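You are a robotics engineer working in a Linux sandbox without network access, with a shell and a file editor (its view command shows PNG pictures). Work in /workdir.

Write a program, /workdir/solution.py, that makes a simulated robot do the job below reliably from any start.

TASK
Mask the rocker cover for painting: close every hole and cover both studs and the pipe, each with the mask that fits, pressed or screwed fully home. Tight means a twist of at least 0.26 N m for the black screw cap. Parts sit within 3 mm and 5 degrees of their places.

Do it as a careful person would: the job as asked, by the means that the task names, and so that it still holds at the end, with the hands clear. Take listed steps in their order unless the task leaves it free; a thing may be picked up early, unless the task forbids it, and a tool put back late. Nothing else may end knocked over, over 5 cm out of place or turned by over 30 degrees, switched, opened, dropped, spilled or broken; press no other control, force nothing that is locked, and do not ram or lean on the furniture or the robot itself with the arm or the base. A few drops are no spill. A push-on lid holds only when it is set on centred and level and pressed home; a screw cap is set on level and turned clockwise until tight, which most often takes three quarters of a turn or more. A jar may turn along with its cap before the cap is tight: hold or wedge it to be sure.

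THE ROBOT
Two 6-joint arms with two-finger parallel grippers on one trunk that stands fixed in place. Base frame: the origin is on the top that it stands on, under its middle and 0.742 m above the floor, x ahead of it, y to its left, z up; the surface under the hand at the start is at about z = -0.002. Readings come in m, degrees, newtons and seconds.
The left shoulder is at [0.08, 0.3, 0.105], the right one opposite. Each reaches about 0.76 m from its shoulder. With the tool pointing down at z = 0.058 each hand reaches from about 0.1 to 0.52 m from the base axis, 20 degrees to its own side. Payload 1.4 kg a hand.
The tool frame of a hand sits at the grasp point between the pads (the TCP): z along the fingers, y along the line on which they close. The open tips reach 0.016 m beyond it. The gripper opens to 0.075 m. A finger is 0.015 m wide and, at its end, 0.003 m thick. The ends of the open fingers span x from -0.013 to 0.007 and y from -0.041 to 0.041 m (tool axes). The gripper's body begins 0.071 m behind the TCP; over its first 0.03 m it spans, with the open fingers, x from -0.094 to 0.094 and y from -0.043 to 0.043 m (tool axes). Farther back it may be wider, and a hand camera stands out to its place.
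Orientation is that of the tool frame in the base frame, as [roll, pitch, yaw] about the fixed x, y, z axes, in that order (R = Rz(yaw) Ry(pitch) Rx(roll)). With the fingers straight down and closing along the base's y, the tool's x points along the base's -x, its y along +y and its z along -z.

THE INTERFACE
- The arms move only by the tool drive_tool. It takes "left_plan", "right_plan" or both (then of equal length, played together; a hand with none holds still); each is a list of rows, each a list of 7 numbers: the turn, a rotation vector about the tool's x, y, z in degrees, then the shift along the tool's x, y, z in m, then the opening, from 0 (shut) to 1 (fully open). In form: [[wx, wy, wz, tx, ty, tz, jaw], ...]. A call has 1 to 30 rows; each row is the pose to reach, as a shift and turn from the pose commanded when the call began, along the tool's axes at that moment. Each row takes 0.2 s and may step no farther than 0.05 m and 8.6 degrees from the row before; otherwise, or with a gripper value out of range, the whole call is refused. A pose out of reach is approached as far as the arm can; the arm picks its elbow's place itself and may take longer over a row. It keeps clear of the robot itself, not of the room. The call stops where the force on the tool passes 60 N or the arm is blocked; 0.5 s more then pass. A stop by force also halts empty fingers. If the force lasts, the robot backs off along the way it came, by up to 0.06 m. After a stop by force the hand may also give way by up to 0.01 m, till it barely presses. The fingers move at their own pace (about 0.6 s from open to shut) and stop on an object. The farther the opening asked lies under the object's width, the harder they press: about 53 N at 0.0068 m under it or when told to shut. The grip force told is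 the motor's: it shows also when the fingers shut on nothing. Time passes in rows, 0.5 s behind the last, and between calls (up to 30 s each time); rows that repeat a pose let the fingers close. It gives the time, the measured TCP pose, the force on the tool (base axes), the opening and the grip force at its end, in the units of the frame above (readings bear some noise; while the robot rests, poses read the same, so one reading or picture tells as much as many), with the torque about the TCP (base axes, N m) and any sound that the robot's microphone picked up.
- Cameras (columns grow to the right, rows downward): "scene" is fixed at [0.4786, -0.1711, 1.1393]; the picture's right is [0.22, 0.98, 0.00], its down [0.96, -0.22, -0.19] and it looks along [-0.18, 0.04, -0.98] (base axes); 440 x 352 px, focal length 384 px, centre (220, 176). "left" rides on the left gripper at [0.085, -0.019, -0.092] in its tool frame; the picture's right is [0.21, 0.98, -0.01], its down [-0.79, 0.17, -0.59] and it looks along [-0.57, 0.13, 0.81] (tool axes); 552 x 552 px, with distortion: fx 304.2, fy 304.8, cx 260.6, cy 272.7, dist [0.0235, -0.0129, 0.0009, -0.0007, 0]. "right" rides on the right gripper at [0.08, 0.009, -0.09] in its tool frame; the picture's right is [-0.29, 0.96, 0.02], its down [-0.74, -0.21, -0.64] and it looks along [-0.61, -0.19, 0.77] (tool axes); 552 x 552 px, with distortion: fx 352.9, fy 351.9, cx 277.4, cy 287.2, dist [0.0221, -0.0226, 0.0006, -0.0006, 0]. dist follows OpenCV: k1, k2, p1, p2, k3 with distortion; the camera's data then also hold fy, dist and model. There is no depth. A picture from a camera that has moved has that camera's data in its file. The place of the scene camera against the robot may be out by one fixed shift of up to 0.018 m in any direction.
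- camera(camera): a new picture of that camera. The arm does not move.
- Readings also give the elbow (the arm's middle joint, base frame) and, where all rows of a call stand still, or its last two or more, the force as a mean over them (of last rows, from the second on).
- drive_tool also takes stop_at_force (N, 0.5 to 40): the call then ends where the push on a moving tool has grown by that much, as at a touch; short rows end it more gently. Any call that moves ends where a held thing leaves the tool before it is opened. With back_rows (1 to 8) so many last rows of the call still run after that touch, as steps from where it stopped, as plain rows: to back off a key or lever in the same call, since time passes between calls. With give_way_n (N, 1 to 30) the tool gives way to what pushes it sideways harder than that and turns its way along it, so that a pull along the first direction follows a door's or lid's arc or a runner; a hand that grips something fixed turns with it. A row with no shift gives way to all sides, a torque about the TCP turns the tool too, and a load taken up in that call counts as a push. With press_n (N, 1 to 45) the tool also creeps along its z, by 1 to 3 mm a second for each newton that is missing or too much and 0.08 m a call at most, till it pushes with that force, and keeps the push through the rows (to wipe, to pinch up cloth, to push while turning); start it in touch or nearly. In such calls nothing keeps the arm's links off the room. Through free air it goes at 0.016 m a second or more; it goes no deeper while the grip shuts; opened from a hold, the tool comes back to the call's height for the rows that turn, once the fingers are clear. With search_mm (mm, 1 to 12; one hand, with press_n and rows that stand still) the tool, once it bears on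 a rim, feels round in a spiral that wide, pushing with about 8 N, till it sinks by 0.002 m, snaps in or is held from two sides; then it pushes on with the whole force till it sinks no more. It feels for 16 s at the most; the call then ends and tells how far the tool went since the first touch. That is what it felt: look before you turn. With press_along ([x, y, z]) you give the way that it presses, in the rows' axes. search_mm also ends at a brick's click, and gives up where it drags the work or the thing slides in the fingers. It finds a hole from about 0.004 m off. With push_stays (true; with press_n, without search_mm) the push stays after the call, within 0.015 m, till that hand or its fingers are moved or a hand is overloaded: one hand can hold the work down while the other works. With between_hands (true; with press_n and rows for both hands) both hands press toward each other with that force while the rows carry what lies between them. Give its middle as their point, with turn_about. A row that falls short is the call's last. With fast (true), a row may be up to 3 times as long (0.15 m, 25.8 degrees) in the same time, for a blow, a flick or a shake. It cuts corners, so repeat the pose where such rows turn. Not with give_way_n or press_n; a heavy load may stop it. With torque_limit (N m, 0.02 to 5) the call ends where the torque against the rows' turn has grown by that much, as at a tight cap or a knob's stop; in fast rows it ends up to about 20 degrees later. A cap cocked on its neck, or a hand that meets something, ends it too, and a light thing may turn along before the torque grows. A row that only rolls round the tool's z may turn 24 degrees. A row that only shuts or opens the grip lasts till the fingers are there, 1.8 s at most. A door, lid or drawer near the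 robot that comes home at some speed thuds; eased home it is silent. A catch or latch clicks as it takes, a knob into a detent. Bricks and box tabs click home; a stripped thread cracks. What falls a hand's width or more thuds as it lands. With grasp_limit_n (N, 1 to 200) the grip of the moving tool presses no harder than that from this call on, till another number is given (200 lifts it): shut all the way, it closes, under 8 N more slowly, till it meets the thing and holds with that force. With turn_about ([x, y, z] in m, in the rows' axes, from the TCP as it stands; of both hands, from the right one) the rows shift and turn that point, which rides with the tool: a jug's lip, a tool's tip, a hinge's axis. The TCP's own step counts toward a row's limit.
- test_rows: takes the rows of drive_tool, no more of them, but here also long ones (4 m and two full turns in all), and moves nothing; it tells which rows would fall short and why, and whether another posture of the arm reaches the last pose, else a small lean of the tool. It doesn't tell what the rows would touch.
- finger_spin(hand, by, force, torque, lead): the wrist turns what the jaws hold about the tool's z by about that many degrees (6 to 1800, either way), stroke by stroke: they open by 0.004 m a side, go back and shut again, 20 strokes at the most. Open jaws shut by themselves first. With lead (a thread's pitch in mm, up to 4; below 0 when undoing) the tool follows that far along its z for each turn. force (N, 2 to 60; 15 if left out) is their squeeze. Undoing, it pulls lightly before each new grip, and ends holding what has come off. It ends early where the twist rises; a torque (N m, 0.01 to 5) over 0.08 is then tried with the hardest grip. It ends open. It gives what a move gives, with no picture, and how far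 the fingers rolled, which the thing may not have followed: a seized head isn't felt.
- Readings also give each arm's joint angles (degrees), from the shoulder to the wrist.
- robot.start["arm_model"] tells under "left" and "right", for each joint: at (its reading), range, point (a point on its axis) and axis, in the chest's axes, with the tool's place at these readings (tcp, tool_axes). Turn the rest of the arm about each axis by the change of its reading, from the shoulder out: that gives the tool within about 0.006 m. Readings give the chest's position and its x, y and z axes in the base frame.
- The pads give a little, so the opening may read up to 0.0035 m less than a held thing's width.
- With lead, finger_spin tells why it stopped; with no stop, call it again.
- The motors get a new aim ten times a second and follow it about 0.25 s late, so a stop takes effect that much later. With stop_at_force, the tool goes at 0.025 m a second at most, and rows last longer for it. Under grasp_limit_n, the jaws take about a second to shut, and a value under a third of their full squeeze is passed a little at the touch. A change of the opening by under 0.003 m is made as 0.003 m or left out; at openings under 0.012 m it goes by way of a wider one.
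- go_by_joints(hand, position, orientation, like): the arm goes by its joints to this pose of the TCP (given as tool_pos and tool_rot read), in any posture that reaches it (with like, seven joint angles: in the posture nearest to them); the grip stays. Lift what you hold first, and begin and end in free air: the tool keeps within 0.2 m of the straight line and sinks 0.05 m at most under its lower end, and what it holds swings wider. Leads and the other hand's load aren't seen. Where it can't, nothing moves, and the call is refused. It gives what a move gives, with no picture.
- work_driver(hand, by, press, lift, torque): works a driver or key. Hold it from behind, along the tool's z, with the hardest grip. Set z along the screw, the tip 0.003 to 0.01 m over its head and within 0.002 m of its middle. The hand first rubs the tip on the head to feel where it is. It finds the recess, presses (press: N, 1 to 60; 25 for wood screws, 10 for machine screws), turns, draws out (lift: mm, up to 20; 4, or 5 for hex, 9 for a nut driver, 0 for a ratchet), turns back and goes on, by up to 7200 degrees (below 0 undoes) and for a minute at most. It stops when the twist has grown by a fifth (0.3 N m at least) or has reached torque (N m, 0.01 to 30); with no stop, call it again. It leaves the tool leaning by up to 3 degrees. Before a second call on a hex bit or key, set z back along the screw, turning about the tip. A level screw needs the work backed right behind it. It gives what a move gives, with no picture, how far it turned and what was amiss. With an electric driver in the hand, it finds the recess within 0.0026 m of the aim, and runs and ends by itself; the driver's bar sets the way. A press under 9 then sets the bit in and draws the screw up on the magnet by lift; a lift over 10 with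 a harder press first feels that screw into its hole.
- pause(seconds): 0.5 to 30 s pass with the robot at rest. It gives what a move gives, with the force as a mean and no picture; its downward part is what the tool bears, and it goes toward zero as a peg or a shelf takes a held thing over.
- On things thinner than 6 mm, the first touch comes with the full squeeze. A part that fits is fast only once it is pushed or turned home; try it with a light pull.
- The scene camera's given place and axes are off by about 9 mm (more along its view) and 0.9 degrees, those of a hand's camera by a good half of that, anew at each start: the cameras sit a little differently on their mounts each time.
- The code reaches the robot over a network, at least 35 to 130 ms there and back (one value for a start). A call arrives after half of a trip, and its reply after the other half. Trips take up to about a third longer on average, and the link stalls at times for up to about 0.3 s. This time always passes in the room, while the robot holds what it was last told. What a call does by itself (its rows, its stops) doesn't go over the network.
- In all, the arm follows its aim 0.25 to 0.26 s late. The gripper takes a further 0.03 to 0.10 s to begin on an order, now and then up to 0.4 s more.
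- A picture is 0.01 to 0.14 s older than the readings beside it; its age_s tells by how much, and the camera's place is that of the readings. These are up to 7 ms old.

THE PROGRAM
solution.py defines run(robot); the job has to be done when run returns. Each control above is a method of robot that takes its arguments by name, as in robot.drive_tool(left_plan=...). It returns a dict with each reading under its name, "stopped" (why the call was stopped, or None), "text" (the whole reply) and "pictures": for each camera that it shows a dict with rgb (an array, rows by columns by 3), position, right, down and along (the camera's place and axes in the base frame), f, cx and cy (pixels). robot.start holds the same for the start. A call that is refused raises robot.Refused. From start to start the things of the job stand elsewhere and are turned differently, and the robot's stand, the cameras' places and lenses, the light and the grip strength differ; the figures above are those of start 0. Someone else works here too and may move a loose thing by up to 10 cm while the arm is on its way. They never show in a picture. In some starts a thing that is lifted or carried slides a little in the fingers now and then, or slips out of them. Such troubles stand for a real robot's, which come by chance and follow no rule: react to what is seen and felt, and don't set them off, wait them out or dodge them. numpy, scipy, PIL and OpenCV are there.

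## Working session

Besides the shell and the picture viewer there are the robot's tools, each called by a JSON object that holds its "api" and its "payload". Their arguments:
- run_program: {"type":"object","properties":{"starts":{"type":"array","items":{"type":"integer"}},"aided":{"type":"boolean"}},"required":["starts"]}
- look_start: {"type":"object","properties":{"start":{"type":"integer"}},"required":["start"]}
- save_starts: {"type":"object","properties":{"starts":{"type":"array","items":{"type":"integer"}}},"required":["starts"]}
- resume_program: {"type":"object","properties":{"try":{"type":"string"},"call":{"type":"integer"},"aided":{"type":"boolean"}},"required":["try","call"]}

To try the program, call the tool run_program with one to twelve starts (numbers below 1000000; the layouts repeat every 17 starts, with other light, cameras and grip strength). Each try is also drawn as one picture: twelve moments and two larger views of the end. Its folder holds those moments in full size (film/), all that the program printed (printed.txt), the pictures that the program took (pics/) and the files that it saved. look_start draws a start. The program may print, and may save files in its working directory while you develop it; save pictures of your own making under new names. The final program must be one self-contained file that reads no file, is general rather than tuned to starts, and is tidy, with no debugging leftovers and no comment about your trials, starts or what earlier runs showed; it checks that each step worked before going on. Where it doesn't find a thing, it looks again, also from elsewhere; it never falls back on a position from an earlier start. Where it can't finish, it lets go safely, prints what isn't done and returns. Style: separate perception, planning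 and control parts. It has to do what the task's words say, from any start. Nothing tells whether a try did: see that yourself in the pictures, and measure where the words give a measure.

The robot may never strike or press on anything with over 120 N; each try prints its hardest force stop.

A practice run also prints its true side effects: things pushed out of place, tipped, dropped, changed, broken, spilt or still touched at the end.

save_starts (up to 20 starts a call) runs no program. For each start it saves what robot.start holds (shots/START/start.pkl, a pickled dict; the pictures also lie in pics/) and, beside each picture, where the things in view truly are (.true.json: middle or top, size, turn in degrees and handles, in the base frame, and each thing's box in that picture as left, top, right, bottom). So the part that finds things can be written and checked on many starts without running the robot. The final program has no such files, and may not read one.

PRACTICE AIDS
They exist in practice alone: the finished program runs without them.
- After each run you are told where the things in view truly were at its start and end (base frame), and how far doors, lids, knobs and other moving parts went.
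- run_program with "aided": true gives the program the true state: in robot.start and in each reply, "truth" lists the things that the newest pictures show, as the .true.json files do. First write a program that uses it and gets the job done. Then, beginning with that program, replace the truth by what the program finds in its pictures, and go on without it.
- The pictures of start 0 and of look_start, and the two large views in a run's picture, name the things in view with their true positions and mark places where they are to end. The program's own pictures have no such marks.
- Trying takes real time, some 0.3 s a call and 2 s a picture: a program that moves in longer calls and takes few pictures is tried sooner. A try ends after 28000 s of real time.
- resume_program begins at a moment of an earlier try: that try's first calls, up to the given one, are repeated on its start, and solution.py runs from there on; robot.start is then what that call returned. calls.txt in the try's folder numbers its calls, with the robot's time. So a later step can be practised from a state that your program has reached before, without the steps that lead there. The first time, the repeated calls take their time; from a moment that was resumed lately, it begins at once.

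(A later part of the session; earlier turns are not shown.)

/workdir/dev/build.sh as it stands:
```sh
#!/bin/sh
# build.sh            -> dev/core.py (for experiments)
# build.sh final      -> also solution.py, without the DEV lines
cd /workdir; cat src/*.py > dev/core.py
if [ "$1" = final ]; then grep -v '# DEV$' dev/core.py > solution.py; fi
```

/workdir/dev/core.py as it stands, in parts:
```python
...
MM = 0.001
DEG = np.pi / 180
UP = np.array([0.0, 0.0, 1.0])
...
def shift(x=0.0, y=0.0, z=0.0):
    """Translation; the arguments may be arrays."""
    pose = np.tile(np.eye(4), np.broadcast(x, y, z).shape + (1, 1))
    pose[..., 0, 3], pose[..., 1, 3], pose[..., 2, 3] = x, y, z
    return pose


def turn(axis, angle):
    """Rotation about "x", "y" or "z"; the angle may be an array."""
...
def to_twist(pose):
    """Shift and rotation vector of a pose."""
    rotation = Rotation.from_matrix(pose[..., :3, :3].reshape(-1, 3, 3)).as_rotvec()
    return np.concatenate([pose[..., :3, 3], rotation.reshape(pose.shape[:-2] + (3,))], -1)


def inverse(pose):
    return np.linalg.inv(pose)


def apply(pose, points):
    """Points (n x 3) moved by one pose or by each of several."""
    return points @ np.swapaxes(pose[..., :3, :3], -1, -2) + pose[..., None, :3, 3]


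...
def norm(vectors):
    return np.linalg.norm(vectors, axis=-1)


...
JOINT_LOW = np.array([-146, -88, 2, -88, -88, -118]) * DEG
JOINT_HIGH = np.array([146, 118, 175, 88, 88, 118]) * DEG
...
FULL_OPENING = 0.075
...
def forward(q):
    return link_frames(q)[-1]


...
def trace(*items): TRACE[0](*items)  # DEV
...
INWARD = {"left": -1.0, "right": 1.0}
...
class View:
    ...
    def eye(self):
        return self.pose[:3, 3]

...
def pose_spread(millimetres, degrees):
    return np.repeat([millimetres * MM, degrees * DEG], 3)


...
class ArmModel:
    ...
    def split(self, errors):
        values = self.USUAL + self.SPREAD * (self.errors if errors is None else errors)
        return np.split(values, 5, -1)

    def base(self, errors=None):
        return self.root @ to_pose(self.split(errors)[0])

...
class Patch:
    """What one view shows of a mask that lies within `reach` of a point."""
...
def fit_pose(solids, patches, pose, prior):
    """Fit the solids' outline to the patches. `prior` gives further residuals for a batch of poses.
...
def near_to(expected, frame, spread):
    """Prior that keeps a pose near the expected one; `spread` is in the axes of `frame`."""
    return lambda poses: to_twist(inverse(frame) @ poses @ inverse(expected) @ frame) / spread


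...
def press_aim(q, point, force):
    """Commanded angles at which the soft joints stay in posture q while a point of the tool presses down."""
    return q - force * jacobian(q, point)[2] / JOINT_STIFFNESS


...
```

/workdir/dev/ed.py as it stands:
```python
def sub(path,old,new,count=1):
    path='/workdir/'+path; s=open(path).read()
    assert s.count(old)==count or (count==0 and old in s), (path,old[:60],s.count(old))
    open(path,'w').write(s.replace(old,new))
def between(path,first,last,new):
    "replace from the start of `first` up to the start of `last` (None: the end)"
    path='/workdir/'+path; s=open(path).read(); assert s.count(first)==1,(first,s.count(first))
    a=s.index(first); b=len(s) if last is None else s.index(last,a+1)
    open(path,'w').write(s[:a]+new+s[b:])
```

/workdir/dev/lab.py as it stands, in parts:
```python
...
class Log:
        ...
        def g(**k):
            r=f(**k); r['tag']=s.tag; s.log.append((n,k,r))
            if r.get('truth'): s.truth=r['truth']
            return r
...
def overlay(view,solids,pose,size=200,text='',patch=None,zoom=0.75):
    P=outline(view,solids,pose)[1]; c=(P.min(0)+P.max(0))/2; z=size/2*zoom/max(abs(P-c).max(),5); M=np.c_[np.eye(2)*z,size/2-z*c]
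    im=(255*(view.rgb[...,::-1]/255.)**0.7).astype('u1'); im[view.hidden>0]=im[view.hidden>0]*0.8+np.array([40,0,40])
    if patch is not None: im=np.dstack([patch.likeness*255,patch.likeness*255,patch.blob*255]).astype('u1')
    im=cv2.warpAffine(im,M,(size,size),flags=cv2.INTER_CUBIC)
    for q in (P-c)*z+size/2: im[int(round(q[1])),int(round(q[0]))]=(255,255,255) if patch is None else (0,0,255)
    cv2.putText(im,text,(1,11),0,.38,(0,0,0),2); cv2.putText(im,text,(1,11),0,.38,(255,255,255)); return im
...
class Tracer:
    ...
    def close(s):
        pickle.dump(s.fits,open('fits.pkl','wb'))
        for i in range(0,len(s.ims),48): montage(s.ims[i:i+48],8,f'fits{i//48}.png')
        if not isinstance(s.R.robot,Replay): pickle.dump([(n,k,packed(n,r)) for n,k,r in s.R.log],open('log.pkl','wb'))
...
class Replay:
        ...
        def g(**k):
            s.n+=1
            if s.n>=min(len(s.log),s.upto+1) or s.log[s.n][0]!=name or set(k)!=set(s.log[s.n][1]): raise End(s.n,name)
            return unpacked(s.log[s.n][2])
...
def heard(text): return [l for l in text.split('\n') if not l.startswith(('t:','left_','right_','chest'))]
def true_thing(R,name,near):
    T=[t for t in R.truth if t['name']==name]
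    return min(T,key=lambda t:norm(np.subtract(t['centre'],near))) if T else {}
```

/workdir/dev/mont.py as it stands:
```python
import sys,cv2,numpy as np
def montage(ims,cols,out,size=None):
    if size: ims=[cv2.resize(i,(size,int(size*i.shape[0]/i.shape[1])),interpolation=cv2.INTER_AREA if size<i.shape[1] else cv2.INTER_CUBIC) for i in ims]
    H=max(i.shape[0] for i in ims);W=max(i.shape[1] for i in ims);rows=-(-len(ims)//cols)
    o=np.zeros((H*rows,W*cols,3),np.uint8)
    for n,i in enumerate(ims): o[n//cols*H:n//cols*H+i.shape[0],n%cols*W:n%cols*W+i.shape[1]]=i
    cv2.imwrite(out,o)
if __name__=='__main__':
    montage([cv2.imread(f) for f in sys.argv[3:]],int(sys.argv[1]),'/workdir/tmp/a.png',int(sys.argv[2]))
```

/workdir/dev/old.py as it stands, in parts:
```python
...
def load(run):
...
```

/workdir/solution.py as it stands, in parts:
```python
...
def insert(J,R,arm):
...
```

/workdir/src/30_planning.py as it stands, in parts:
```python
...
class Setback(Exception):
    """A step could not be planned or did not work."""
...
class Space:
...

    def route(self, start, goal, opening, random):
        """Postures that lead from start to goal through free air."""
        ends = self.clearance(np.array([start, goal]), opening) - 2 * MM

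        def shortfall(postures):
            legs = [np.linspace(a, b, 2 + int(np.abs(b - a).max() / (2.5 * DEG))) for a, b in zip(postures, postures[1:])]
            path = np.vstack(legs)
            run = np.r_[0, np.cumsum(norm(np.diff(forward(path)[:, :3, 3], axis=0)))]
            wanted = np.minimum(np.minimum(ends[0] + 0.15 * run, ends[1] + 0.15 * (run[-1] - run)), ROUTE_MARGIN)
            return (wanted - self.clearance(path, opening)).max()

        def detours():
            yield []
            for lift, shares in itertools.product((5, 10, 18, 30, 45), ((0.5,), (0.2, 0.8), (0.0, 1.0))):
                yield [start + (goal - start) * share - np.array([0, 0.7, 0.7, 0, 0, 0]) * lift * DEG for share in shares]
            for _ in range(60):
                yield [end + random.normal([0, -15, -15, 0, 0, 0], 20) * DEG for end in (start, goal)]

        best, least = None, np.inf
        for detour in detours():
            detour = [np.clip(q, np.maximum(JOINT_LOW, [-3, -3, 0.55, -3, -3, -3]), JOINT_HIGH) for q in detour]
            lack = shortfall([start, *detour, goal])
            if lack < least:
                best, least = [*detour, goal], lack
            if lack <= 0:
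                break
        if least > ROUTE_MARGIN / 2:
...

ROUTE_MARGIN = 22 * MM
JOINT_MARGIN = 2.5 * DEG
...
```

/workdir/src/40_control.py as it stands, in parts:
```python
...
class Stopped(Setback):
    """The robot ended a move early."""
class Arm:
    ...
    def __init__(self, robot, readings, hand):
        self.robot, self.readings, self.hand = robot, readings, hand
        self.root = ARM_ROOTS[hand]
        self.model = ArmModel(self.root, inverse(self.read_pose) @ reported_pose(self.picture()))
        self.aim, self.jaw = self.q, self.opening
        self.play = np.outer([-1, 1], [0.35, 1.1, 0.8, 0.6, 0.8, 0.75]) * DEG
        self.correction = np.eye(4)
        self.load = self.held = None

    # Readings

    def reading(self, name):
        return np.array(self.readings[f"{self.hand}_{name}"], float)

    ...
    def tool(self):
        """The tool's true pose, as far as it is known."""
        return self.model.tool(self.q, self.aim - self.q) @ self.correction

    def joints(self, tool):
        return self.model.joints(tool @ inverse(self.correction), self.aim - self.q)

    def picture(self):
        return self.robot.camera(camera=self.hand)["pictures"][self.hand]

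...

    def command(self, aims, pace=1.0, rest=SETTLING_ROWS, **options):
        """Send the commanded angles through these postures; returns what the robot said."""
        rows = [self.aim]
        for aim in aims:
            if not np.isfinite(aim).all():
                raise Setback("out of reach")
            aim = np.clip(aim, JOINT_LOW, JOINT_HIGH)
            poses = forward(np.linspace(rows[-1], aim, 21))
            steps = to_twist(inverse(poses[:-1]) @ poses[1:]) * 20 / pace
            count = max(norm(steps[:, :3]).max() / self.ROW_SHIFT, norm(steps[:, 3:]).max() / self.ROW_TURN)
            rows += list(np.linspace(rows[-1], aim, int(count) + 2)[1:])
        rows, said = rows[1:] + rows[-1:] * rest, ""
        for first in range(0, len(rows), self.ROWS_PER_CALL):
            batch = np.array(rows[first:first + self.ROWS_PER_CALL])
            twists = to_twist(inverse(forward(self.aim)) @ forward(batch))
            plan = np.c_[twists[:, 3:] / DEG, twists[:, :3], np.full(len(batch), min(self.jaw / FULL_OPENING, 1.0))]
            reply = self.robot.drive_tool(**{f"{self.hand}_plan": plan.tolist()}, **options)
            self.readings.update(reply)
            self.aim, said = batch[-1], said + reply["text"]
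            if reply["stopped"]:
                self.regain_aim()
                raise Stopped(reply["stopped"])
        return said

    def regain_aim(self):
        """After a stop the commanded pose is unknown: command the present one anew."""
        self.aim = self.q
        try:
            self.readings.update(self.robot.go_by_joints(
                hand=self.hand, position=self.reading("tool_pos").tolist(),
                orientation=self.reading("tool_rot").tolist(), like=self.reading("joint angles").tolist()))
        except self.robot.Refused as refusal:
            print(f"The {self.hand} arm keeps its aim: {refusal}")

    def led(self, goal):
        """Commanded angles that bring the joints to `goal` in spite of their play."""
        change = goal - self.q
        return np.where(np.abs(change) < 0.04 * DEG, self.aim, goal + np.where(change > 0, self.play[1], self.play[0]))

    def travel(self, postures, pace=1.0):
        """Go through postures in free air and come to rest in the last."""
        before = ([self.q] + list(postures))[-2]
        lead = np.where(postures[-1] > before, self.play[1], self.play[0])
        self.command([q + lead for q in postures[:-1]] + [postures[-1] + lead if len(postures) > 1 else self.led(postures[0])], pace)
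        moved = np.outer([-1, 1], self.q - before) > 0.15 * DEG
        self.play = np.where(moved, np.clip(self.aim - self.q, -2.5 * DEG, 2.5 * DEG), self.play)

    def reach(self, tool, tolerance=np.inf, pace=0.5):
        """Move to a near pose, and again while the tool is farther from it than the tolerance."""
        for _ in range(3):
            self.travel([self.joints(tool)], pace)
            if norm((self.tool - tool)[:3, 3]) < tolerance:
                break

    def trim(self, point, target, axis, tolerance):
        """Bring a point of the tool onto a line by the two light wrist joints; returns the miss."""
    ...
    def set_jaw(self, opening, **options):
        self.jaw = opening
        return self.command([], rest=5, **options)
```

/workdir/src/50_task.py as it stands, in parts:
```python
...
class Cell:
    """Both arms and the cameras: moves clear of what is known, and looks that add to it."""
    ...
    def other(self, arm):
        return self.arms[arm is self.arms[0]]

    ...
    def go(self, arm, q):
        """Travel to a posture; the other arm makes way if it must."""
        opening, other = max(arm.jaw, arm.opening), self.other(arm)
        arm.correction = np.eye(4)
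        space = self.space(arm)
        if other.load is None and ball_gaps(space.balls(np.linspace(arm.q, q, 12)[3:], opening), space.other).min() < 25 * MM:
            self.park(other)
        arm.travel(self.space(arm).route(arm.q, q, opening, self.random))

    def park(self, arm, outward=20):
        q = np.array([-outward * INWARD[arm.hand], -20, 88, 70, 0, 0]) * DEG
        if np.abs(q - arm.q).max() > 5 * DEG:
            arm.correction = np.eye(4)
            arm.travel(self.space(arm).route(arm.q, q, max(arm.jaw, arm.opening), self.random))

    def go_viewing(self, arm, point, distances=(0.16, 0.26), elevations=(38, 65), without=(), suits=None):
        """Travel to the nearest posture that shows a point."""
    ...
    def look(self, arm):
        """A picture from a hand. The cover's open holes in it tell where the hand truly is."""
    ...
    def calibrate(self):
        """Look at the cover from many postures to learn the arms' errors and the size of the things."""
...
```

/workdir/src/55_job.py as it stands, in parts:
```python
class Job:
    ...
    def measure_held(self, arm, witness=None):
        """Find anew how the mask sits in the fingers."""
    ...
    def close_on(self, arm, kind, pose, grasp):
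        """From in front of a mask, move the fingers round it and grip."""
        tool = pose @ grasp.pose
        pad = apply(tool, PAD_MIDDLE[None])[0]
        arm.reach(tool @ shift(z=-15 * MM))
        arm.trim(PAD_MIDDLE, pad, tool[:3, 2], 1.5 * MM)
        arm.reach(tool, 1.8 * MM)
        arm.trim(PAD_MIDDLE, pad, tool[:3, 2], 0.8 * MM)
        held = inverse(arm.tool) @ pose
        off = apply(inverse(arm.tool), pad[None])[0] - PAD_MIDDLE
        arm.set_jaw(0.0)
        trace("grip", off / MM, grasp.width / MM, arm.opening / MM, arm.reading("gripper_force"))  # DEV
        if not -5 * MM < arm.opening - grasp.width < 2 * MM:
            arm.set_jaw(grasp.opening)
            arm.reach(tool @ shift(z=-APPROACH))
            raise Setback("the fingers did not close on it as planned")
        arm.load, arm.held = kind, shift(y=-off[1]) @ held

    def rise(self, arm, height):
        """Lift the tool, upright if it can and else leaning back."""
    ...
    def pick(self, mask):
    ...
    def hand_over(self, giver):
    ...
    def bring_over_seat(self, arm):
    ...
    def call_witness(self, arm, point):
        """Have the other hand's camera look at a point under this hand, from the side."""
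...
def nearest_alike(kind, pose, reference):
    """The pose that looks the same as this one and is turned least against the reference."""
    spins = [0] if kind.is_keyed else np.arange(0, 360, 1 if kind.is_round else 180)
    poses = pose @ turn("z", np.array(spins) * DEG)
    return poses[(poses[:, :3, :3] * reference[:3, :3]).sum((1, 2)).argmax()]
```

```bash
cd /workdir && python3 - <<'EOF'
import sys; sys.path.insert(0,'/workdir/dev')
from lab import *
L=pickle.load(open('/workdir/runs/015_start6/log.pkl','rb'))
print(L[127][2]['text']); print(np.array(L[127][1]['right_plan'])[-5:]*[1,1,1,1e3,1e3,1e3,1])
F=pickle.load(open('/workdir/runs/015_start6/fits.pkl','rb'))
ims=[]
for n in (10,11,12,13,17):
    tag,kind,pose,ov,V,_=F[n]; v=V[-1 if n==11 else 0][0]; print(n,pose[:3,:3].round(2).tolist())
    ims.append(overlay(v,kind.solids,pose,330,str(n)))
montage(ims,5,'tmp/a.png')
EOF
```

```text
t: 202.2
left_tool_pos: [0.2861, 0.0567, 0.1016]
left_tool_rot: [178.5, -1.7, 89.2]
left_contact_force: [1.5, -0.4, 0.4]
left_wrist_torque: [0.01, -0.06, 0.01]
left_opening: 0.0109
left_gripper_force: 50.9
left_joint angles: [52.8, 21.1, 0.0, 85.2, 74.2, 92.2, -38.0]
left_elbow: [0.129, 0.208, 0.351]
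right_tool_pos: [0.2629, -0.0796, 0.2833]
right_tool_rot: [140.4, 51.0, 173.3]
right_contact_force: [-0.8, 0.0, 2.1]
right_wrist_torque: [-0.07, 0.02, 0.03]
right_opening: 0.075
right_gripper_force: 0.1
right_joint angles: [46.1, -32.5, 0.0, 111.3, 40.3, 95.3, 30.2]
right_elbow: [-0.024, -0.388, 0.3281]
right hand out of reach, approached as far as the arm can: row 11 (row 11: the arm would meet the other arm; short by 0.024 m and 4.0 degrees)
right joints allow a turn about the tool's z of: [0.0, 0.0]
chest position: [0.0001, -0.0, 0.1051]
chest axes: [[1.0, 0.0, 0.0], [0.0, 1.0, 0.0], [0.0, 0.0, 1.0]]
[[-57.38   6.99 -20.34 252.72 311.27 -98.62   1.  ]
 [-53.9    9.3  -22.8  272.54 308.34 -77.15   1.  ]
 [-53.9    9.3  -22.8  272.54 308.34 -77.15   1.  ]
 [-53.9    9.3  -22.8  272.54 308.34 -77.15   1.  ]
 [-53.9    9.3  -22.8  272.54 308.34 -77.15   1.  ]]
10 [[-0.63, 0.72, -0.29], [-0.72, -0.68, -0.12], [-0.28, 0.13, 0.95]]
11 [[-0.59, 0.74, -0.31], [-0.74, -0.65, -0.15], [-0.31, 0.14, 0.94]]
12 [[-0.59, 0.74, -0.31], [-0.72, -0.66, -0.2], [-0.36, 0.1, 0.93]]
13 [[0.0, -1.0, -0.0], [1.0, 0.0, -0.07], [0.07, -0.0, 1.0]]
17 [[0.16, -0.91, -0.38], [0.99, 0.13, 0.1], [-0.04, -0.39, 0.92]]
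```

```bash
cd /workdir && grep -l test_rows runs/*/calls.txt; grep -h -i -E "meet|short|reach" runs/00*/printed.txt | cut -c1-400 | head -12
```

```text
runs/004_start0/calls.txt
0.16130304336547852 right hand would fall short: row 1, 2 (row 1: the arm would meet the robot's body; short by 0.088 m and 0.0 degrees; no clear posture reaches the last pose from here)
```

View /workdir/tmp/a.png

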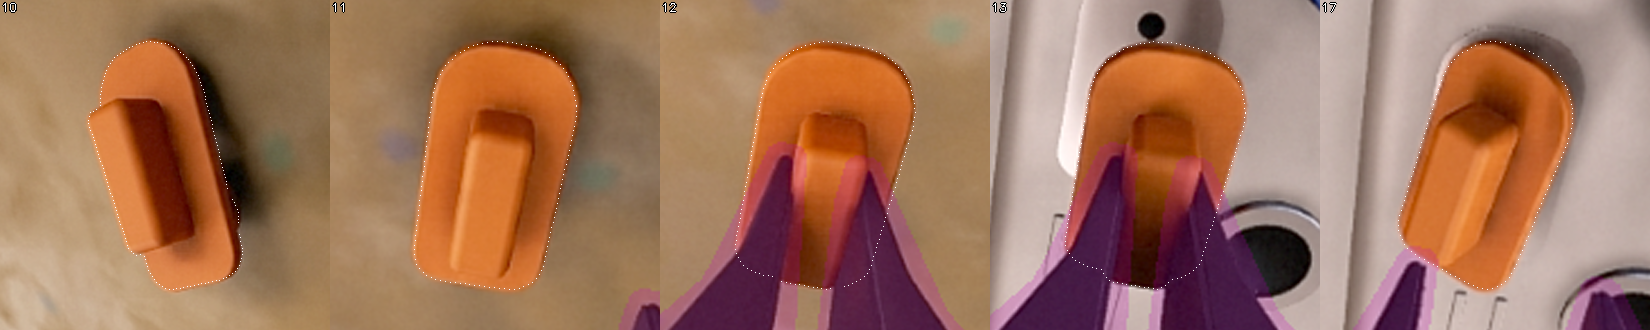

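```bash
cd /workdir && python3 - <<'EOF'
import sys; sys.path.insert(0,'/workdir/dev')
from ed import *
between('src/40_control.py','    def command(self','    def regain_aim','''    def plan(self, aims):
        """Rows for these commanded angles, as drive_tool takes them."""
        twists = to_twist(inverse(forward(self.aim)) @ forward(np.array(aims)))
        rows = np.c_[twists[:, 3:] / DEG, twists[:, :3], np.full(len(aims), min(self.jaw / FULL_OPENING, 1.0))]
        return {f"{self.hand}_plan": rows.tolist()}

    def steps(self, aims, pace):
        """Commanded angles, one for each row, that lead through these postures."""
        rows = [self.aim]
        for aim in aims:
            if not np.isfinite(aim).all():
                raise Setback("out of reach")
            aim = np.clip(aim, JOINT_LOW, JOINT_HIGH)
            poses = forward(np.linspace(rows[-1], aim, 21))
            twists = to_twist(inverse(poses[:-1]) @ poses[1:]) * 20 / pace
            count = max(norm(twists[:, :3]).max() / self.ROW_SHIFT, norm(twists[:, 3:]).max() / self.ROW_TURN)
            rows += list(np.linspace(rows[-1], aim, int(count) + 2)[1:])
        return rows[1:]

    def can_travel(self, postures):
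        """Whether the robot's own guard lets the arm through these postures."""
        rows = self.steps(self.led_through(postures), 1.0)
        rows = rows[::-1][::1 + len(rows) // 30][::-1]
        text = self.robot.test_rows(**self.plan(rows))["text"]
        if "fall short" in text: trace("test", text)  # DEV
        return "would meet" not in text

    def command(self, aims, pace=1.0, rest=SETTLING_ROWS, **options):
        """Send the commanded angles through these postures."""
        rows = self.steps(aims, pace)
        rows += ([self.aim] + rows)[-1:] * rest
        for batch in np.array_split(rows, 1 + (len(rows) - 1) // self.ROWS_PER_CALL):
            reply = self.note(self.robot.drive_tool(**self.plan(batch), **options))
            self.aim = batch[-1]
            if reply["stopped"] or "out of reach" in reply["text"]:
                trace("stopped", reply["stopped"], [line for line in reply["text"].split("\\n") if "reach" in line])  # DEV
                self.regain_aim()
                raise Stopped(reply["stopped"] or "the arm fell short")

    def note(self, reply):
        self.readings.update(reply)
        self.heard += str(reply.get("heard") or "")
        return reply

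''')
sub('src/40_control.py','''            self.readings.update(self.robot.go_by_joints(''','''            self.note(self.robot.go_by_joints(''')
sub('src/40_control.py','''        self.load = self.held = None
''','''        self.load = self.held = None
        self.heard = ""
''')
between('src/40_control.py','    def travel(self','        moved = np.outer','''    def led_through(self, postures):
        if len(postures) == 1:
            return [self.led(postures[0])]
        return postures + np.where(postures[-1] > postures[-2], self.play[1], self.play[0])

    def travel(self, postures, pace=1.0):
        """Go through postures in free air and come to rest in the last."""
        before = ([self.q] + list(postures))[-2]
        self.command(self.led_through(postures), pace)
''')
sub('src/40_control.py','        return self.command([], rest=5','        self.command([], rest=5')
between('src/30_planning.py','        best, least = None','ROUTE_MARGIN = 22','''        narrow = []
        for detour in detours():
            detour = [np.clip(q, np.maximum(JOINT_LOW, [-3, -3, 0.55, -3, -3, -3]), JOINT_HIGH) for q in detour]
            lack = shortfall([start, *detour, goal])
            if lack <= 0:
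                yield [*detour, goal]
            elif lack < ROUTE_MARGIN / 2:
                narrow.append((lack, [*detour, goal]))
        yield from (route for _, route in sorted(narrow, key=lambda entry: entry[0]))


''')
sub('src/30_planning.py','''    def route(self, start, goal, opening, random):
        """Postures that lead from start to goal through free air."""''','''    def routes(self, start, goal, opening, random):
        """Series of postures that lead from start to goal through free air, best first."""''')
sub('src/50_task.py','''        arm.travel(self.space(arm).route(arm.q, q, opening, self.random))
''','''        self.travel(arm, q)

    def travel(self, arm, q):
        arm.correction = np.eye(4)
        for route in itertools.islice(self.space(arm).routes(arm.q, q, max(arm.jaw, arm.opening), self.random), 8):
            if arm.can_travel(route):
                return arm.travel(route)
        raise Setback("no free way")
''')
sub('src/50_task.py','''            arm.correction = np.eye(4)
            arm.travel(self.space(arm).route(arm.q, q, max(arm.jaw, arm.opening), self.random))
''','''            self.travel(arm, q)
''')
sub('src/50_task.py','''        arm.correction = np.eye(4)
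        space = self.space(arm)
''','''        space = self.space(arm)
''')
sub('src/55_job.py','arm.set_jaw(0.0)','arm.set_jaw(0.0, grasp_limit_n=200 if kind.plug else 8)')
EOF
cat > solution.py <<'EOF'
import sys; sys.path.insert(0,'/workdir/dev')
from lab import *
def sift(B,R):
    T=R.start['truth']; c=[t for t in T if t['name']=='rocker cover'][0]; off=B.cover[:2,3]-c['centre'][:2]
    B.masks=[m for m in B.masks if any(t['name']==m.kind.name and norm(t['centre'][:2]+off-m.point[:2])<.03 for t in T)]
    for m in B.masks: m.oddness=0
def insert(J,R,arm):
    seat,home=J.bring_over_seat(arm); k=arm.load; w=J.call_witness(arm,seat.point+[0,0,.015]); J.measure_held(arm); J.measure_held(arm,w); home=nearest_alike(k,home,arm.tool@arm.held)
    def st(tag):
        P=arm.tool@arm.held; w.picture(); t=true_thing(R,k.name,seat.point); trace(tag,(P[:3,3]-seat.point)/MM,P[:2,2]/DEG,arm.reading('contact_force'),arm.opening/MM,arm.heard,t.get('centre'),t.get('tilt'),t.get('yaw')); arm.heard=''
    at=lambda z:shift(z=k.depth+z)@home@inverse(arm.held)
    arm.reach(at(.005)); arm.trim(arm.held[:3,3],seat.point,UP,.4*MM); J.measure_held(arm,w); arm.trim(arm.held[:3,3],seat.point,UP,.4*MM); st('trim')
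    if k.is_keyed: arm.reach(at(.02)); J.measure_held(arm,w); arm.reach(at(.005)); arm.trim(arm.held[:3,3],seat.point,UP,.4*MM)
    arm.reach(at(-.004)); st('in4'); arm.reach(at(-k.depth)); st('in')
    if k.is_screwed:
        for n in range(3):
            r=arm.note(R.finger_spin(hand=arm.hand,by=300,force=25,torque=0.4,lead=2.0)); trace(heard(r['text'])); st('spin')
        arm.regain_aim()
    else:
      point=arm.held[:3,3]; q=arm.joints(at(-k.depth))
      if not k.plug:
        arm.load=None; arm.set_jaw(arm.opening+.018); st('open'); J.rise(arm,.025); arm.set_jaw(0,grasp_limit_n=200); point=np.array([.0015,0,.016]); T=shift(z=k.height-apply(at(-k.depth),point[None])[0][2]+home[2,3])@at(-k.depth)
        arm.reach(shift(z=.022)@T); arm.trim(point,seat.point,UP,.4*MM); q=arm.joints(T); st('above')
      for F in (3,10,17,25,34,42):
        arm.command([press_aim(q,point,F)],.4); h=arm.heard; st(f'F{F}')
        if h: break
      arm.command([q])
    seat.is_taken=True; arm.load=None; arm.set_jaw(arm.opening+.016); J.rise(arm,.035); V=[J.cell.look(a) for a in (arm,w)]; st('end')
    P=[Patch(v,k,seat.head,.005) for v in V]; pose,ov=fit_pose(k.head,P,home,near_to(home,home,pose_spread(3,5))); trace('seated',J,k,pose,ov,P,(pose-home)[:3,3]/MM)
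def side_views(J,arm):
    C=J.cell; w=C.other(arm); C.park(w,60); P=np.array([.27,-.03*INWARD[arm.hand],.14]); out=np.arctan2(*(P-arm.model.base()[:3,3])[1::-1]); w.jaw=FULL_OPENING
    for n,roll in enumerate((0,-50,50,100)):
        C.travel(arm,arm.model.joints(shift(*P)@turn('z',out)@turn('y',np.pi-.35)@turn('z',roll*DEG*-INWARD[arm.hand])))
        if n==0: C.go_viewing(w,P-.02*UP,(.2,.24),(0,15))
        J.measure_held(arm,w)
    C.park(w,60)
def run(robot):
    R=Log(robot); T=Tracer(R)
    try:
        C=Cell(R); C.calibrate(); J=Job(C); B=C.bench; note=B.note_masks; B.note_masks=lambda v:(note(v),sift(B,R)); sift(B,R)
        for kind in [B.kinds[i] for i in (0,1,5,3,4,2)]:
            try:
                m=min([m for m in B.masks if m.kind is kind],key=lambda m:abs(m.point[0]-.33)); arm,g=J.pick(m)
                if not g.from_top: arm=J.hand_over(arm)
                try:
                    if kind.plug: side_views(J,arm)
                except Setback as e: trace('side',e)
                insert(J,R,arm)
            except Exception as e:
                trace('FAIL',kind.name,e,[f.name for f in traceback.extract_tb(e.__traceback__)] if isinstance(e,Setback) else traceback.format_exc()[-900:])
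                for a in C.arms:
                    if a.load: a.load=None; a.set_jaw(.05)
                if not isinstance(e,Setback): break
    finally: T.close()
EOF
sh dev/build.sh; python3 -c "import solution"
```

```text
(no output)
```

{"api": "run_program", "payload": {"starts": [6], "aided": true}}

```text
start 6: the program ran to its end; ended at 559 s after 397 calls; force stops 0; side effects: the hand isn't clear of wm sensor; picture: runs/016_start6/film.png
truly, at the start (base frame, m): blue bung middle [0.099, -0.139, 0.012], turned -95.0 degrees; blue bung middle [0.122, -0.22, 0.012], turned -128.0 degrees; blue bung middle [0.147, 0.176, 0.012], turned -73.0 degrees; blue bung middle [0.472, 0.263, 0.012], turned -87.0 degrees; yellow bung middle [0.366, -0.431, 0.003], turned -135.0 degrees; yellow bung middle [0.292, 0.467, 0.003], turned 117.0 degrees; yellow bung middle [0.209, -0.351, 0.003], turned -166.0 degrees; yellow bung middle [0.341, 0.255, 0.003], turned -11.0 degrees; green stud cap middle [0.324, -0.285, 0.027], turned -61.0 degrees; green stud cap middle [0.333, 0.374, 0.027], turned 145.0 degrees; red pipe cap middle [0.364, 0.401, 0.03], turned -25.0 degrees; black screw cap middle [0.45, -0.406, 0.01], turned 119.0 degrees; orange sensor mask middle [0.523, 0.175, 0.009], turned -129.0 degrees; mask board middle [0.329, 0.347, 0.006], turned 92.0 degrees; mask board middle [0.325, -0.348, 0.006], turned 95.0 degrees; rocker cover middle [0.32, -0.012, 0.036], turned 90.0 degrees
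truly, at the end (base frame, m): blue bung middle [0.099, -0.139, 0.012], turned -95.0 degrees; blue bung middle [0.122, -0.22, 0.012], turned -128.0 degrees; blue bung middle [0.32, 0.107, 0.052], turned 177.0 degrees; yellow bung middle [0.292, 0.467, 0.003], turned 117.0 degrees; yellow bung middle [0.209, -0.351, 0.003], turned -166.0 degrees; yellow bung middle [0.341, 0.255, 0.003], turned -11.0 degrees; green stud cap middle [0.333, 0.374, 0.027], turned 145.0 degrees; red pipe cap middle [0.364, 0.402, 0.03], turned -25.0 degrees; black screw cap middle [0.281, -0.09, 0.067], turned -165.0 degrees; orange sensor mask middle [0.279, 0.077, 0.061], turned 88.0 degrees; rocker cover middle [0.319, -0.011, 0.036], turned 90.0 degrees; mask board middle [0.329, 0.347, 0.006], turned 92.0 degrees; mask board middle [0.325, -0.348, 0.006], turned 95.0 degrees
```

```bash
cd /workdir && cat runs/016_start6/trace.txt | cut -c1-520; cat runs/016_start6/printed.txt
```

```text
[41 t43 r39] test left hand would fall short: row 13 (row 13: joint 6 at its end (1 is at the shoulder); short by 0.032 m and 271.0 degrees; another posture of the arm reaches the last pose)
[62 t71 r61] test right hand would fall short: row 25 (row 25: joint 6 at its end (1 is at the shoulder); short by 0.006 m and 184.0 degrees; another posture of the arm reaches the last pose)
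[78 t92 r78] test right hand would fall short: row 24 (row 24: joint 6 at its end (1 is at the shoulder); short by 0.018 m and 280.0 degrees; another posture of the arm reaches the last pose)
[84 t111 r97] examine #0 green [ 320.3 -297.8   32.1] tilt 0.64 ov 0.94
[84 t111 r97] plan right -0.34 True 10.0 [  3.8   3.2 120.1  48.2  -0.   -5.1]
[87 t114 r100] examine #1 green [ 320.6 -298.3   31.4] tilt 0.56 ov 0.93
[93 t123 r107] grip [-0.2 -0.2 -1.7] 12.86 9.6 10.9
[95 t125 r110] held #2 green [ 323.2 -298.7   78.4] tilt 4.79 ov 0.91 [-0.6 -0.  -0.2 -0.3 -3.8 -0. ]
[101 t133 r121] held #3 green [ 357.2 -100.6  101.1] tilt 1.28 ov 0.9 [-0.   0.   0.  -0.4 -0.2 -0. ]
[103 t133 r123] held #4 green [ 356.4 -101.4  102.4] tilt 2.52 ov 0.6 [ 1.  -0.1 -1.4 -0.5 -1.3  0. ]
[108 t138 r130] held #5 green [ 359.1 -104.8   86.4] tilt 3.01 ov 0.69 [-0.1  0.1  0.3  0.4  2.9 -0. ]
[113 t142 r135] trim [-0.2  0.1  1.9] [2.4 1.8] [-0.8  0.4 -0.4] 11.8  [0.36, -0.091, 0.08] 6 -31.0
[115 t144 r138] in4 [-0.3 -0.3 -8.1] [0.5 0.6] [2.1 1.6 1. ] 11.8  [0.36, -0.091, 0.07] 3 -30.0
[117 t145 r141] in [  0.3  -0.2 -16.5] [-0.1  0.2] [1.6 2.1 2. ] 11.8  [0.361, -0.091, 0.062] 3 -30.0
[119 t147 r143] open [  1.1  -0.1 -16.7] [-0.2  0.2] [1.9 1.7 0.9] 29.8  [0.36, -0.092, 0.062] 0 -26.0
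[128 t157 r150] above [-0.6  0.3 21.6] [-0.  -0.3] [ 0.2 -0.6 -1.5] 0.0  [0.36, -0.092, 0.062] 0 -26.0
[130 t159 r152] F3 [-0.3  0.7  0.6] [-0.1 -0.3] [0.6 0.1 0.1] 0.0  [0.36, -0.092, 0.062] 0 -26.0
[132 t160 r154] F10 [-0.3  0.2 -1.3] [-0.  -0.1] [-1.2  0.   7.4] 0.0  [0.36, -0.092, 0.062] 2 -26.0
[134 t162 r157] F17 [-0.2  0.6 -2.7] [ 0.1 -0. ] [-0.5 -0.5 15.7] 0.0 snap [0.36, -0.092, 0.061] 0 -26.0
[140 t166 r163] end [-0.7  0.9 35.1] [ 0.1 -0.3] [-3.1 -2.1 -2. ] 16.1  [0.36, -0.092, 0.061] 0 -26.0
[140 t166 r164] seated #6 green [ 358.9 -104.7   65.9] tilt 1.28 ov 0.85 [-0.1 -0.3  0.1]
[143 t171 r167] examine #7 red [369.1 389.8  35.4] tilt 0.68 ov 0.95
[143 t171 r167] plan left -1.07 True 0.0 [ 19.   22.5  96.2  61.5  -3.5 -13.2]
[146 t174 r170] examine #8 red [368.1 390.3  35.7] tilt 0.45 ov 0.96
[150 t182 r177] grip [0.4 0.1 0.2] 20.78 13.6 8.0
[152 t185 r180] FAIL red pipe cap the fingers did not close on it as planned ['run', 'pick', 'close_on']
[155 t188 r183] examine #9 yellow [352.2 240.9  12.4] tilt 25.59 ov 0.6
[155 t188 r183] plan left -0.18 True 0.0 [-11.2 -10.  139.4  27.5  10.2  76.8]
[158 t192 r187] examine #10 yellow [351.9 243.5   7.4] tilt 56.31 ov 0.67
[158 t192 r187] FAIL yellow bung no way to grip it ['run', 'pick']
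[161 t196 r191] examine #11 black [ 445.1 -421.1   14. ] tilt 1.09 ov 0.95
[161 t196 r191] plan right -0.46 True 10.0 [-15.6  33.9  82.1  59.    9.1  45.9]
[164 t199 r195] examine #12 black [ 444.8 -421.3   14.1] tilt 4.52 ov 0.94
[164 t199 r195] plan right -0.41 True 10.0 [-15.7  38.4  74.8  67.   10.1  53.5]
[167 t202 r198] examine #13 black [ 444.5 -421.9   13.8] tilt 0.95 ov 0.94
[167 t202 r198] plan right -0.47 True 10.0 [-16.6  33.7  82.6  58.3   6.8  43.3]
[170 t204 r201] examine #14 black [ 444.5 -421.7   13.8] tilt 1.35 ov 0.94
[174 t210 r206] grip [-0.4  0.  -0.3] 10.89 10.9 50.6
[176 t212 r209] held #15 black [ 442.9 -423.4   58.8] tilt 2.54 ov 0.94 [-1.  -0.1 -0.  -0.2  0.9 -6.1]
[186 t232 r231] held #16 black [272.4 -28.3 120.6] tilt 10.16 ov 0.94 [ 0.9  0.1 -1.4 -1.4 -0.7 -6.5]
[190 t235 r236] held #17 black [271.1 -25.7 124.2] tilt 14.08 ov 0.77 [ 0.1  0.2 -0.1  1.2 -0.6  0.3]
[194 t239 r242] held #18 black [274.8 -29.8 124.1] tilt 15.45 ov 0.71 [-0.2 -0.4  0.2 -2.   0.5 -1.1]
[198 t242 r247] held #19 black [276.8 -26.3 113.8] tilt 20.7 ov 0.77 [ 0.2 -0.1 -0.1 -1.1 -0.3  0.7]
[206 t258 r264] held #20 black [ 277.6 -103.3   92.9] tilt 3.22 ov 0.75 [-0.9  0.1  0.9  0.4  3.2 -1.1]
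[208 t258 r265] held #21 black [ 277.  -103.7   93.8] tilt 3.22 ov 0.68 [ 0.5  0.1 -1.  -0.4  0.  -0.5]
[214 t263 r272] held #22 black [ 279.  -102.2   83.9] tilt 0.66 ov 0.64 [-0.5 -0.   0.8  0.3  0.7  0. ]
[219 t267 r277] trim [-0.1  0.2  4. ] [0.7 0.3] [2.6 1.4 0.4] 10.9  [0.28, -0.091, 0.078] 4 -135.0
[221 t269 r279] in4 [ 0.1  0.3 -3.7] [-0.1 -0.1] [1.7 1.9 0.9] 10.9  [0.28, -0.091, 0.071] 4 -135.0
[223 t270 r281] in [ 0.4  0.2 -3.6] [-0.2 -0.2] [-0.3  0.5  7.8] 10.9  [0.28, -0.091, 0.071] 4 -135.0
[224 t314 r324] ['fingers rolled: 111.0', 'strokes: 4', 'stopped: it turns too hard, or the strokes slip, at about 0.30 N m']
[225 t314 r325] spin [-0.4 -0.2 -2.5] [ 4.3 -2.1] [-0.4  0.7 -0.6] 58.9  [0.281, -0.092, 0.068] 0 51.0
[226 t372 r373] ['fingers rolled: 182.0', 'strokes: 4', 'stopped: it turns too hard, or the strokes slip, at about 0.28 N m']
[227 t372 r374] spin [  9.6 -40.1   4.3] [ 5.2 -2.3] [ 2.1 -9.9  3.2] 74.1  [0.281, -0.09, 0.067] 0 -165.0
[228 t377 r377] ['fingers rolled: 0.0', 'strokes: 0', 'stopped: the jaws are shut, and hold nothing']
[229 t377 r378] spin [  5.8 -10.1   7.8] [ 6.6 -9.4] [ 0.1 -0.4  1.1] 0.0  [0.281, -0.09, 0.067] 0 -165.0
[235 t381 r383] end [  5.  -13.1  42.2] [ 6.7 -9. ] [-1.  -0.4 -2.1] 16.1  [0.281, -0.09, 0.067] 0 -165.0
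[235 t381 r383] seated #23 black [ 278.9 -102.8   71.5] tilt 1.4 ov 0.72 [ 0.2 -0.   1.7]
[238 t385 r386] examine #24 blue [474.9 250.   17.4] tilt 0.51 ov 0.99
[238 t385 r386] plan left -0.63 True 0.0 [ -1.6  40.3  71.3  68.1  -3.  -50.5]
[241 t389 r389] examine #25 blue [474.4 250.4  17.1] tilt 0.44 ov 0.98
[251 t402 r400] grip [-0.5  0.1 -2.3] 14.84 13.0 51.3
[253 t404 r403] held #26 blue [477.5 255.4  62.1] tilt 0.75 ov 0.98 [-1.6  0.4  3.1 -0.1  1.1  0.3]
[261 t416 r418] held #27 blue [275.5  25.7 122.2] tilt 18.76 ov 0.89 [ 0.6 -0.1 -1.6  0.5  0.1 -0. ]
[265 t419 r423] held #28 blue [273.5  23.7 121.3] tilt 20.2 ov 0.9 [ 0.2  0.3  0.1  0.2 -0.4 -0.7]
[269 t424 r429] held #29 blue [274.2  23.9 121.6] tilt 19.58 ov 0.92 [-0.1 -0.1 -0.2 -0.2  0.2  0.2]
[274 t430 r437] held #30 blue [273.3  22.9 115.8] tilt 19.16 ov 0.9 [ 0.2 -0.   0.3 -0.4 -0.6  0. ]
[281 t444 r454] held #31 blue [321.   93.4  89. ] tilt 3.7 ov 0.89 [ 0.3 -0.2  0.1  0.4 -3.1 -0. ]
[283 t444 r456] held #32 blue [320.8  93.5  89.3] tilt 2.84 ov 0.88 [ 0.   0.1 -0.4  0.9  1.2  0.1]
[290 t449 r465] held #33 blue [320.7  93.8  76.9] tilt 1.02 ov 0.92 [-0.2 -0.   0.4 -0.3  1.1  0.3]
[291 t449 r466] trim [-0.2 -0.1  4.2] [ 0.9 -0.5] [-2.3  2.3 -1.6] 13.6  [0.32, 0.107, 0.072] 2 177.0
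[293 t451 r468] in4 [-1.2  0.7 -3.8] [0.2 0.1] [ 2.1 -2.1  0.9] 13.6  [0.319, 0.108, 0.064] 1 177.0
[295 t453 r471] in [-0.1 -1.4 -6.8] [-0.4  0.1] [ 1.8 -2.3 10.9] 13.6  [0.32, 0.107, 0.061] 2 177.0
[297 t454 r474] F3 [-0.4 -1.8 -6.8] [-0.4  0.1] [ 1.6 -1.4  8.8] 13.6  [0.32, 0.107, 0.061] 2 177.0
[299 t456 r476] F10 [ -0.2  -2.3 -11.1] [-0.5  0.2] [ 1.1 -0.3 11.5] 13.6  [0.32, 0.107, 0.057] 2 177.0
[301 t457 r479] F17 [ -0.2  -2.2 -12.6] [-0.4  0.3] [ 1.  -0.2 18.2] 13.6  [0.32, 0.107, 0.056] 2 177.0
[303 t459 r482] F25 [ -0.5  -2.4 -14.2] [-0.3  0.2] [ 1.3 -0.1 23.2] 13.6  [0.32, 0.107, 0.056] 2 177.0
[305 t460 r485] F34 [ -2.   -0.6 -22.7] [ 0.8 -0.1] [ 1.2  1.4 28.5] 13.6 snap [0.32, 0.107, 0.051] 0 177.0
[311 t465 r492] end [-0.2 -0.  16. ] [ 0.5 -0.1] [-0.7 -0.2 -2. ] 29.8  [0.32, 0.107, 0.052] 0 177.0
[311 t465 r492] seated #34 blue [320.4  94.1  56.9] tilt 1.55 ov 0.93 [-0.6 -0.2  0. ]
[314 t469 r496] examine #35 orange [524.8 159.1  13.7] tilt 21.05 ov 0.97
[314 t469 r496] plan left -0.0 True 0.0 [-17.2  37.   77.5  49.  -16.8 -63.7]
[317 t473 r499] examine #36 orange [524.9 160.1  13.9] tilt 21.03 ov 0.97
[324 t482 r506] grip [ 0.4  0.5 -0.1] 11.88 10.5 51.3
[326 t484 r509] held #37 orange [525.4 164.5  50.3] tilt 21.54 ov 0.98 [-1.2  0.6  1.6  0.  -1.   0.2]
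[335 t498 r526] held #38 orange [273.6  25.4 125.4] tilt 19.64 ov 0.91 [ 0.7 -0.5 -1.7  1.   1.3  1.5]
[339 t502 r531] held #39 orange [270.3  25.4 120.6] tilt 19.69 ov 0.88 [-0.   0.4  0.2 -0.   0.9 -1.7]
[343 t506 r537] held #40 orange [274.   26.7 122.3] tilt 19.08 ov 0.93 [ 0.  -0.2 -0.4 -1.7  0.2 -0.6]
[347 t509 r542] held #41 orange [276.   25.9 124.1] tilt 22.05 ov 0.9 [ 0.1 -0.1 -0.  -1.   0.8 -0.9]
[356 t525 r561] held #42 orange [280.5  56.5  80.8] tilt 1.84 ov 0.97 [-0.  -0.4  0.3  0.6  1.6  2.2]
[358 t525 r563] held #43 orange [280.5  56.5  81.4] tilt 1.23 ov 0.96 [ 0.3  0.1 -0.6  0.5 -1.9  0. ]
[365 t531 r571] held #44 orange [280.3  56.8  69.3] tilt 1.3 ov 0.93 [-0.1  0.1  0.3  0.4 -0.6 -0.1]
[371 t536 r577] trim [0.  0.  0.7] [0.9 0.6] [ 1.9 -2.3  0.4] 10.9  [0.28, 0.07, 0.064] 1 90.0
[374 t538 r580] held #45 orange [280.6  57.9  88.6] tilt 1.49 ov 0.94 [ 0.1 -0.1 -0.4 -0.   1.3 -0.1]
[382 t546 r590] in4 [-0.9  2.  -0.4] [-0.  -0.2] [-0.7 -1.5  7.1] 10.9  [0.28, 0.072, 0.063] 1 89.0
[384 t547 r593] in [-1.1  1.5 -0.8] [-0.5  0.3] [ 0.7 -0.8 14. ] 10.9  [0.28, 0.072, 0.063] 2 89.0
[386 t549 r596] F3 [-1.1  1.7 -0.8] [-0.5  0.3] [-0.7  1.2 10.4] 10.9  [0.28, 0.072, 0.063] 2 90.0
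[388 t550 r599] F10 [-1.5  1.4 -1.3] [-0.3  0.4] [-0.5  0.2 14.7] 10.9  [0.28, 0.072, 0.063] 2 90.0
[390 t552 r602] F17 [-2.1  0.7 -1.8] [-0.2  0.4] [-0.1 -0.1 22.5] 10.9  [0.28, 0.072, 0.063] 2 90.0
[392 t553 r605] F25 [-4.5  2.1 -6.5] [ 0.4 -0.3] [ 0.4  1.1 26.5] 10.9  [0.28, 0.072, 0.063] 2 90.0
[394 t555 r608] F34 [-4.5  2.8 -7.4] [ 0.6 -0.3] [-0.4  0.2 35.9] 10.9  [0.28, 0.072, 0.063] 2 90.0
[395 t556 r609] stopped None ['left hand out of reach, approached as far as the arm can: row 1 (row 1: the arm would meet the other arm; short by 0.015 m and 2.0 degrees)']
[396 t556 r610] FAIL orange sensor mask the arm fell short ['run', 'insert', 'command']
```

```bash
cd /workdir && cat > dev/fit.py <<'EOF'
# fit.py RUN SIZE COLS n[:view] ... -> tmp/a.png with these fits
import sys; sys.path.insert(0,'/workdir/dev')
from lab import *
import glob
run=glob.glob('/workdir/runs/'+sys.argv[1]+('*' if '_' not in sys.argv[1] else ''))[0]; F=pickle.load(open(run+'/fits.pkl','rb')); ims=[]
for a in sys.argv[4:]:
    a=a.split(':'); tag,kind,pose,ov,V,_=F[int(a[0])]
    for v in ([V[int(a[1])]] if len(a)>1 else V): ims.append(overlay(v[0],kind.head if tag=='seated' else kind.solids,pose,int(sys.argv[2]),f'{a[0]} {tag} {ov:.2f}',zoom=float(os.environ.get('Z',.65))))
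montage(ims,int(sys.argv[3]),'/workdir/tmp/a.png')
EOF
python3 dev/fit.py 016 270 6 38:1 39:1 40:1 41:1 44:1 45:1 27:1 29:1 16:1 17:1 18:1 19:1 22 4 5:1 6 9 10:1 23
```

```text
(no output)
```

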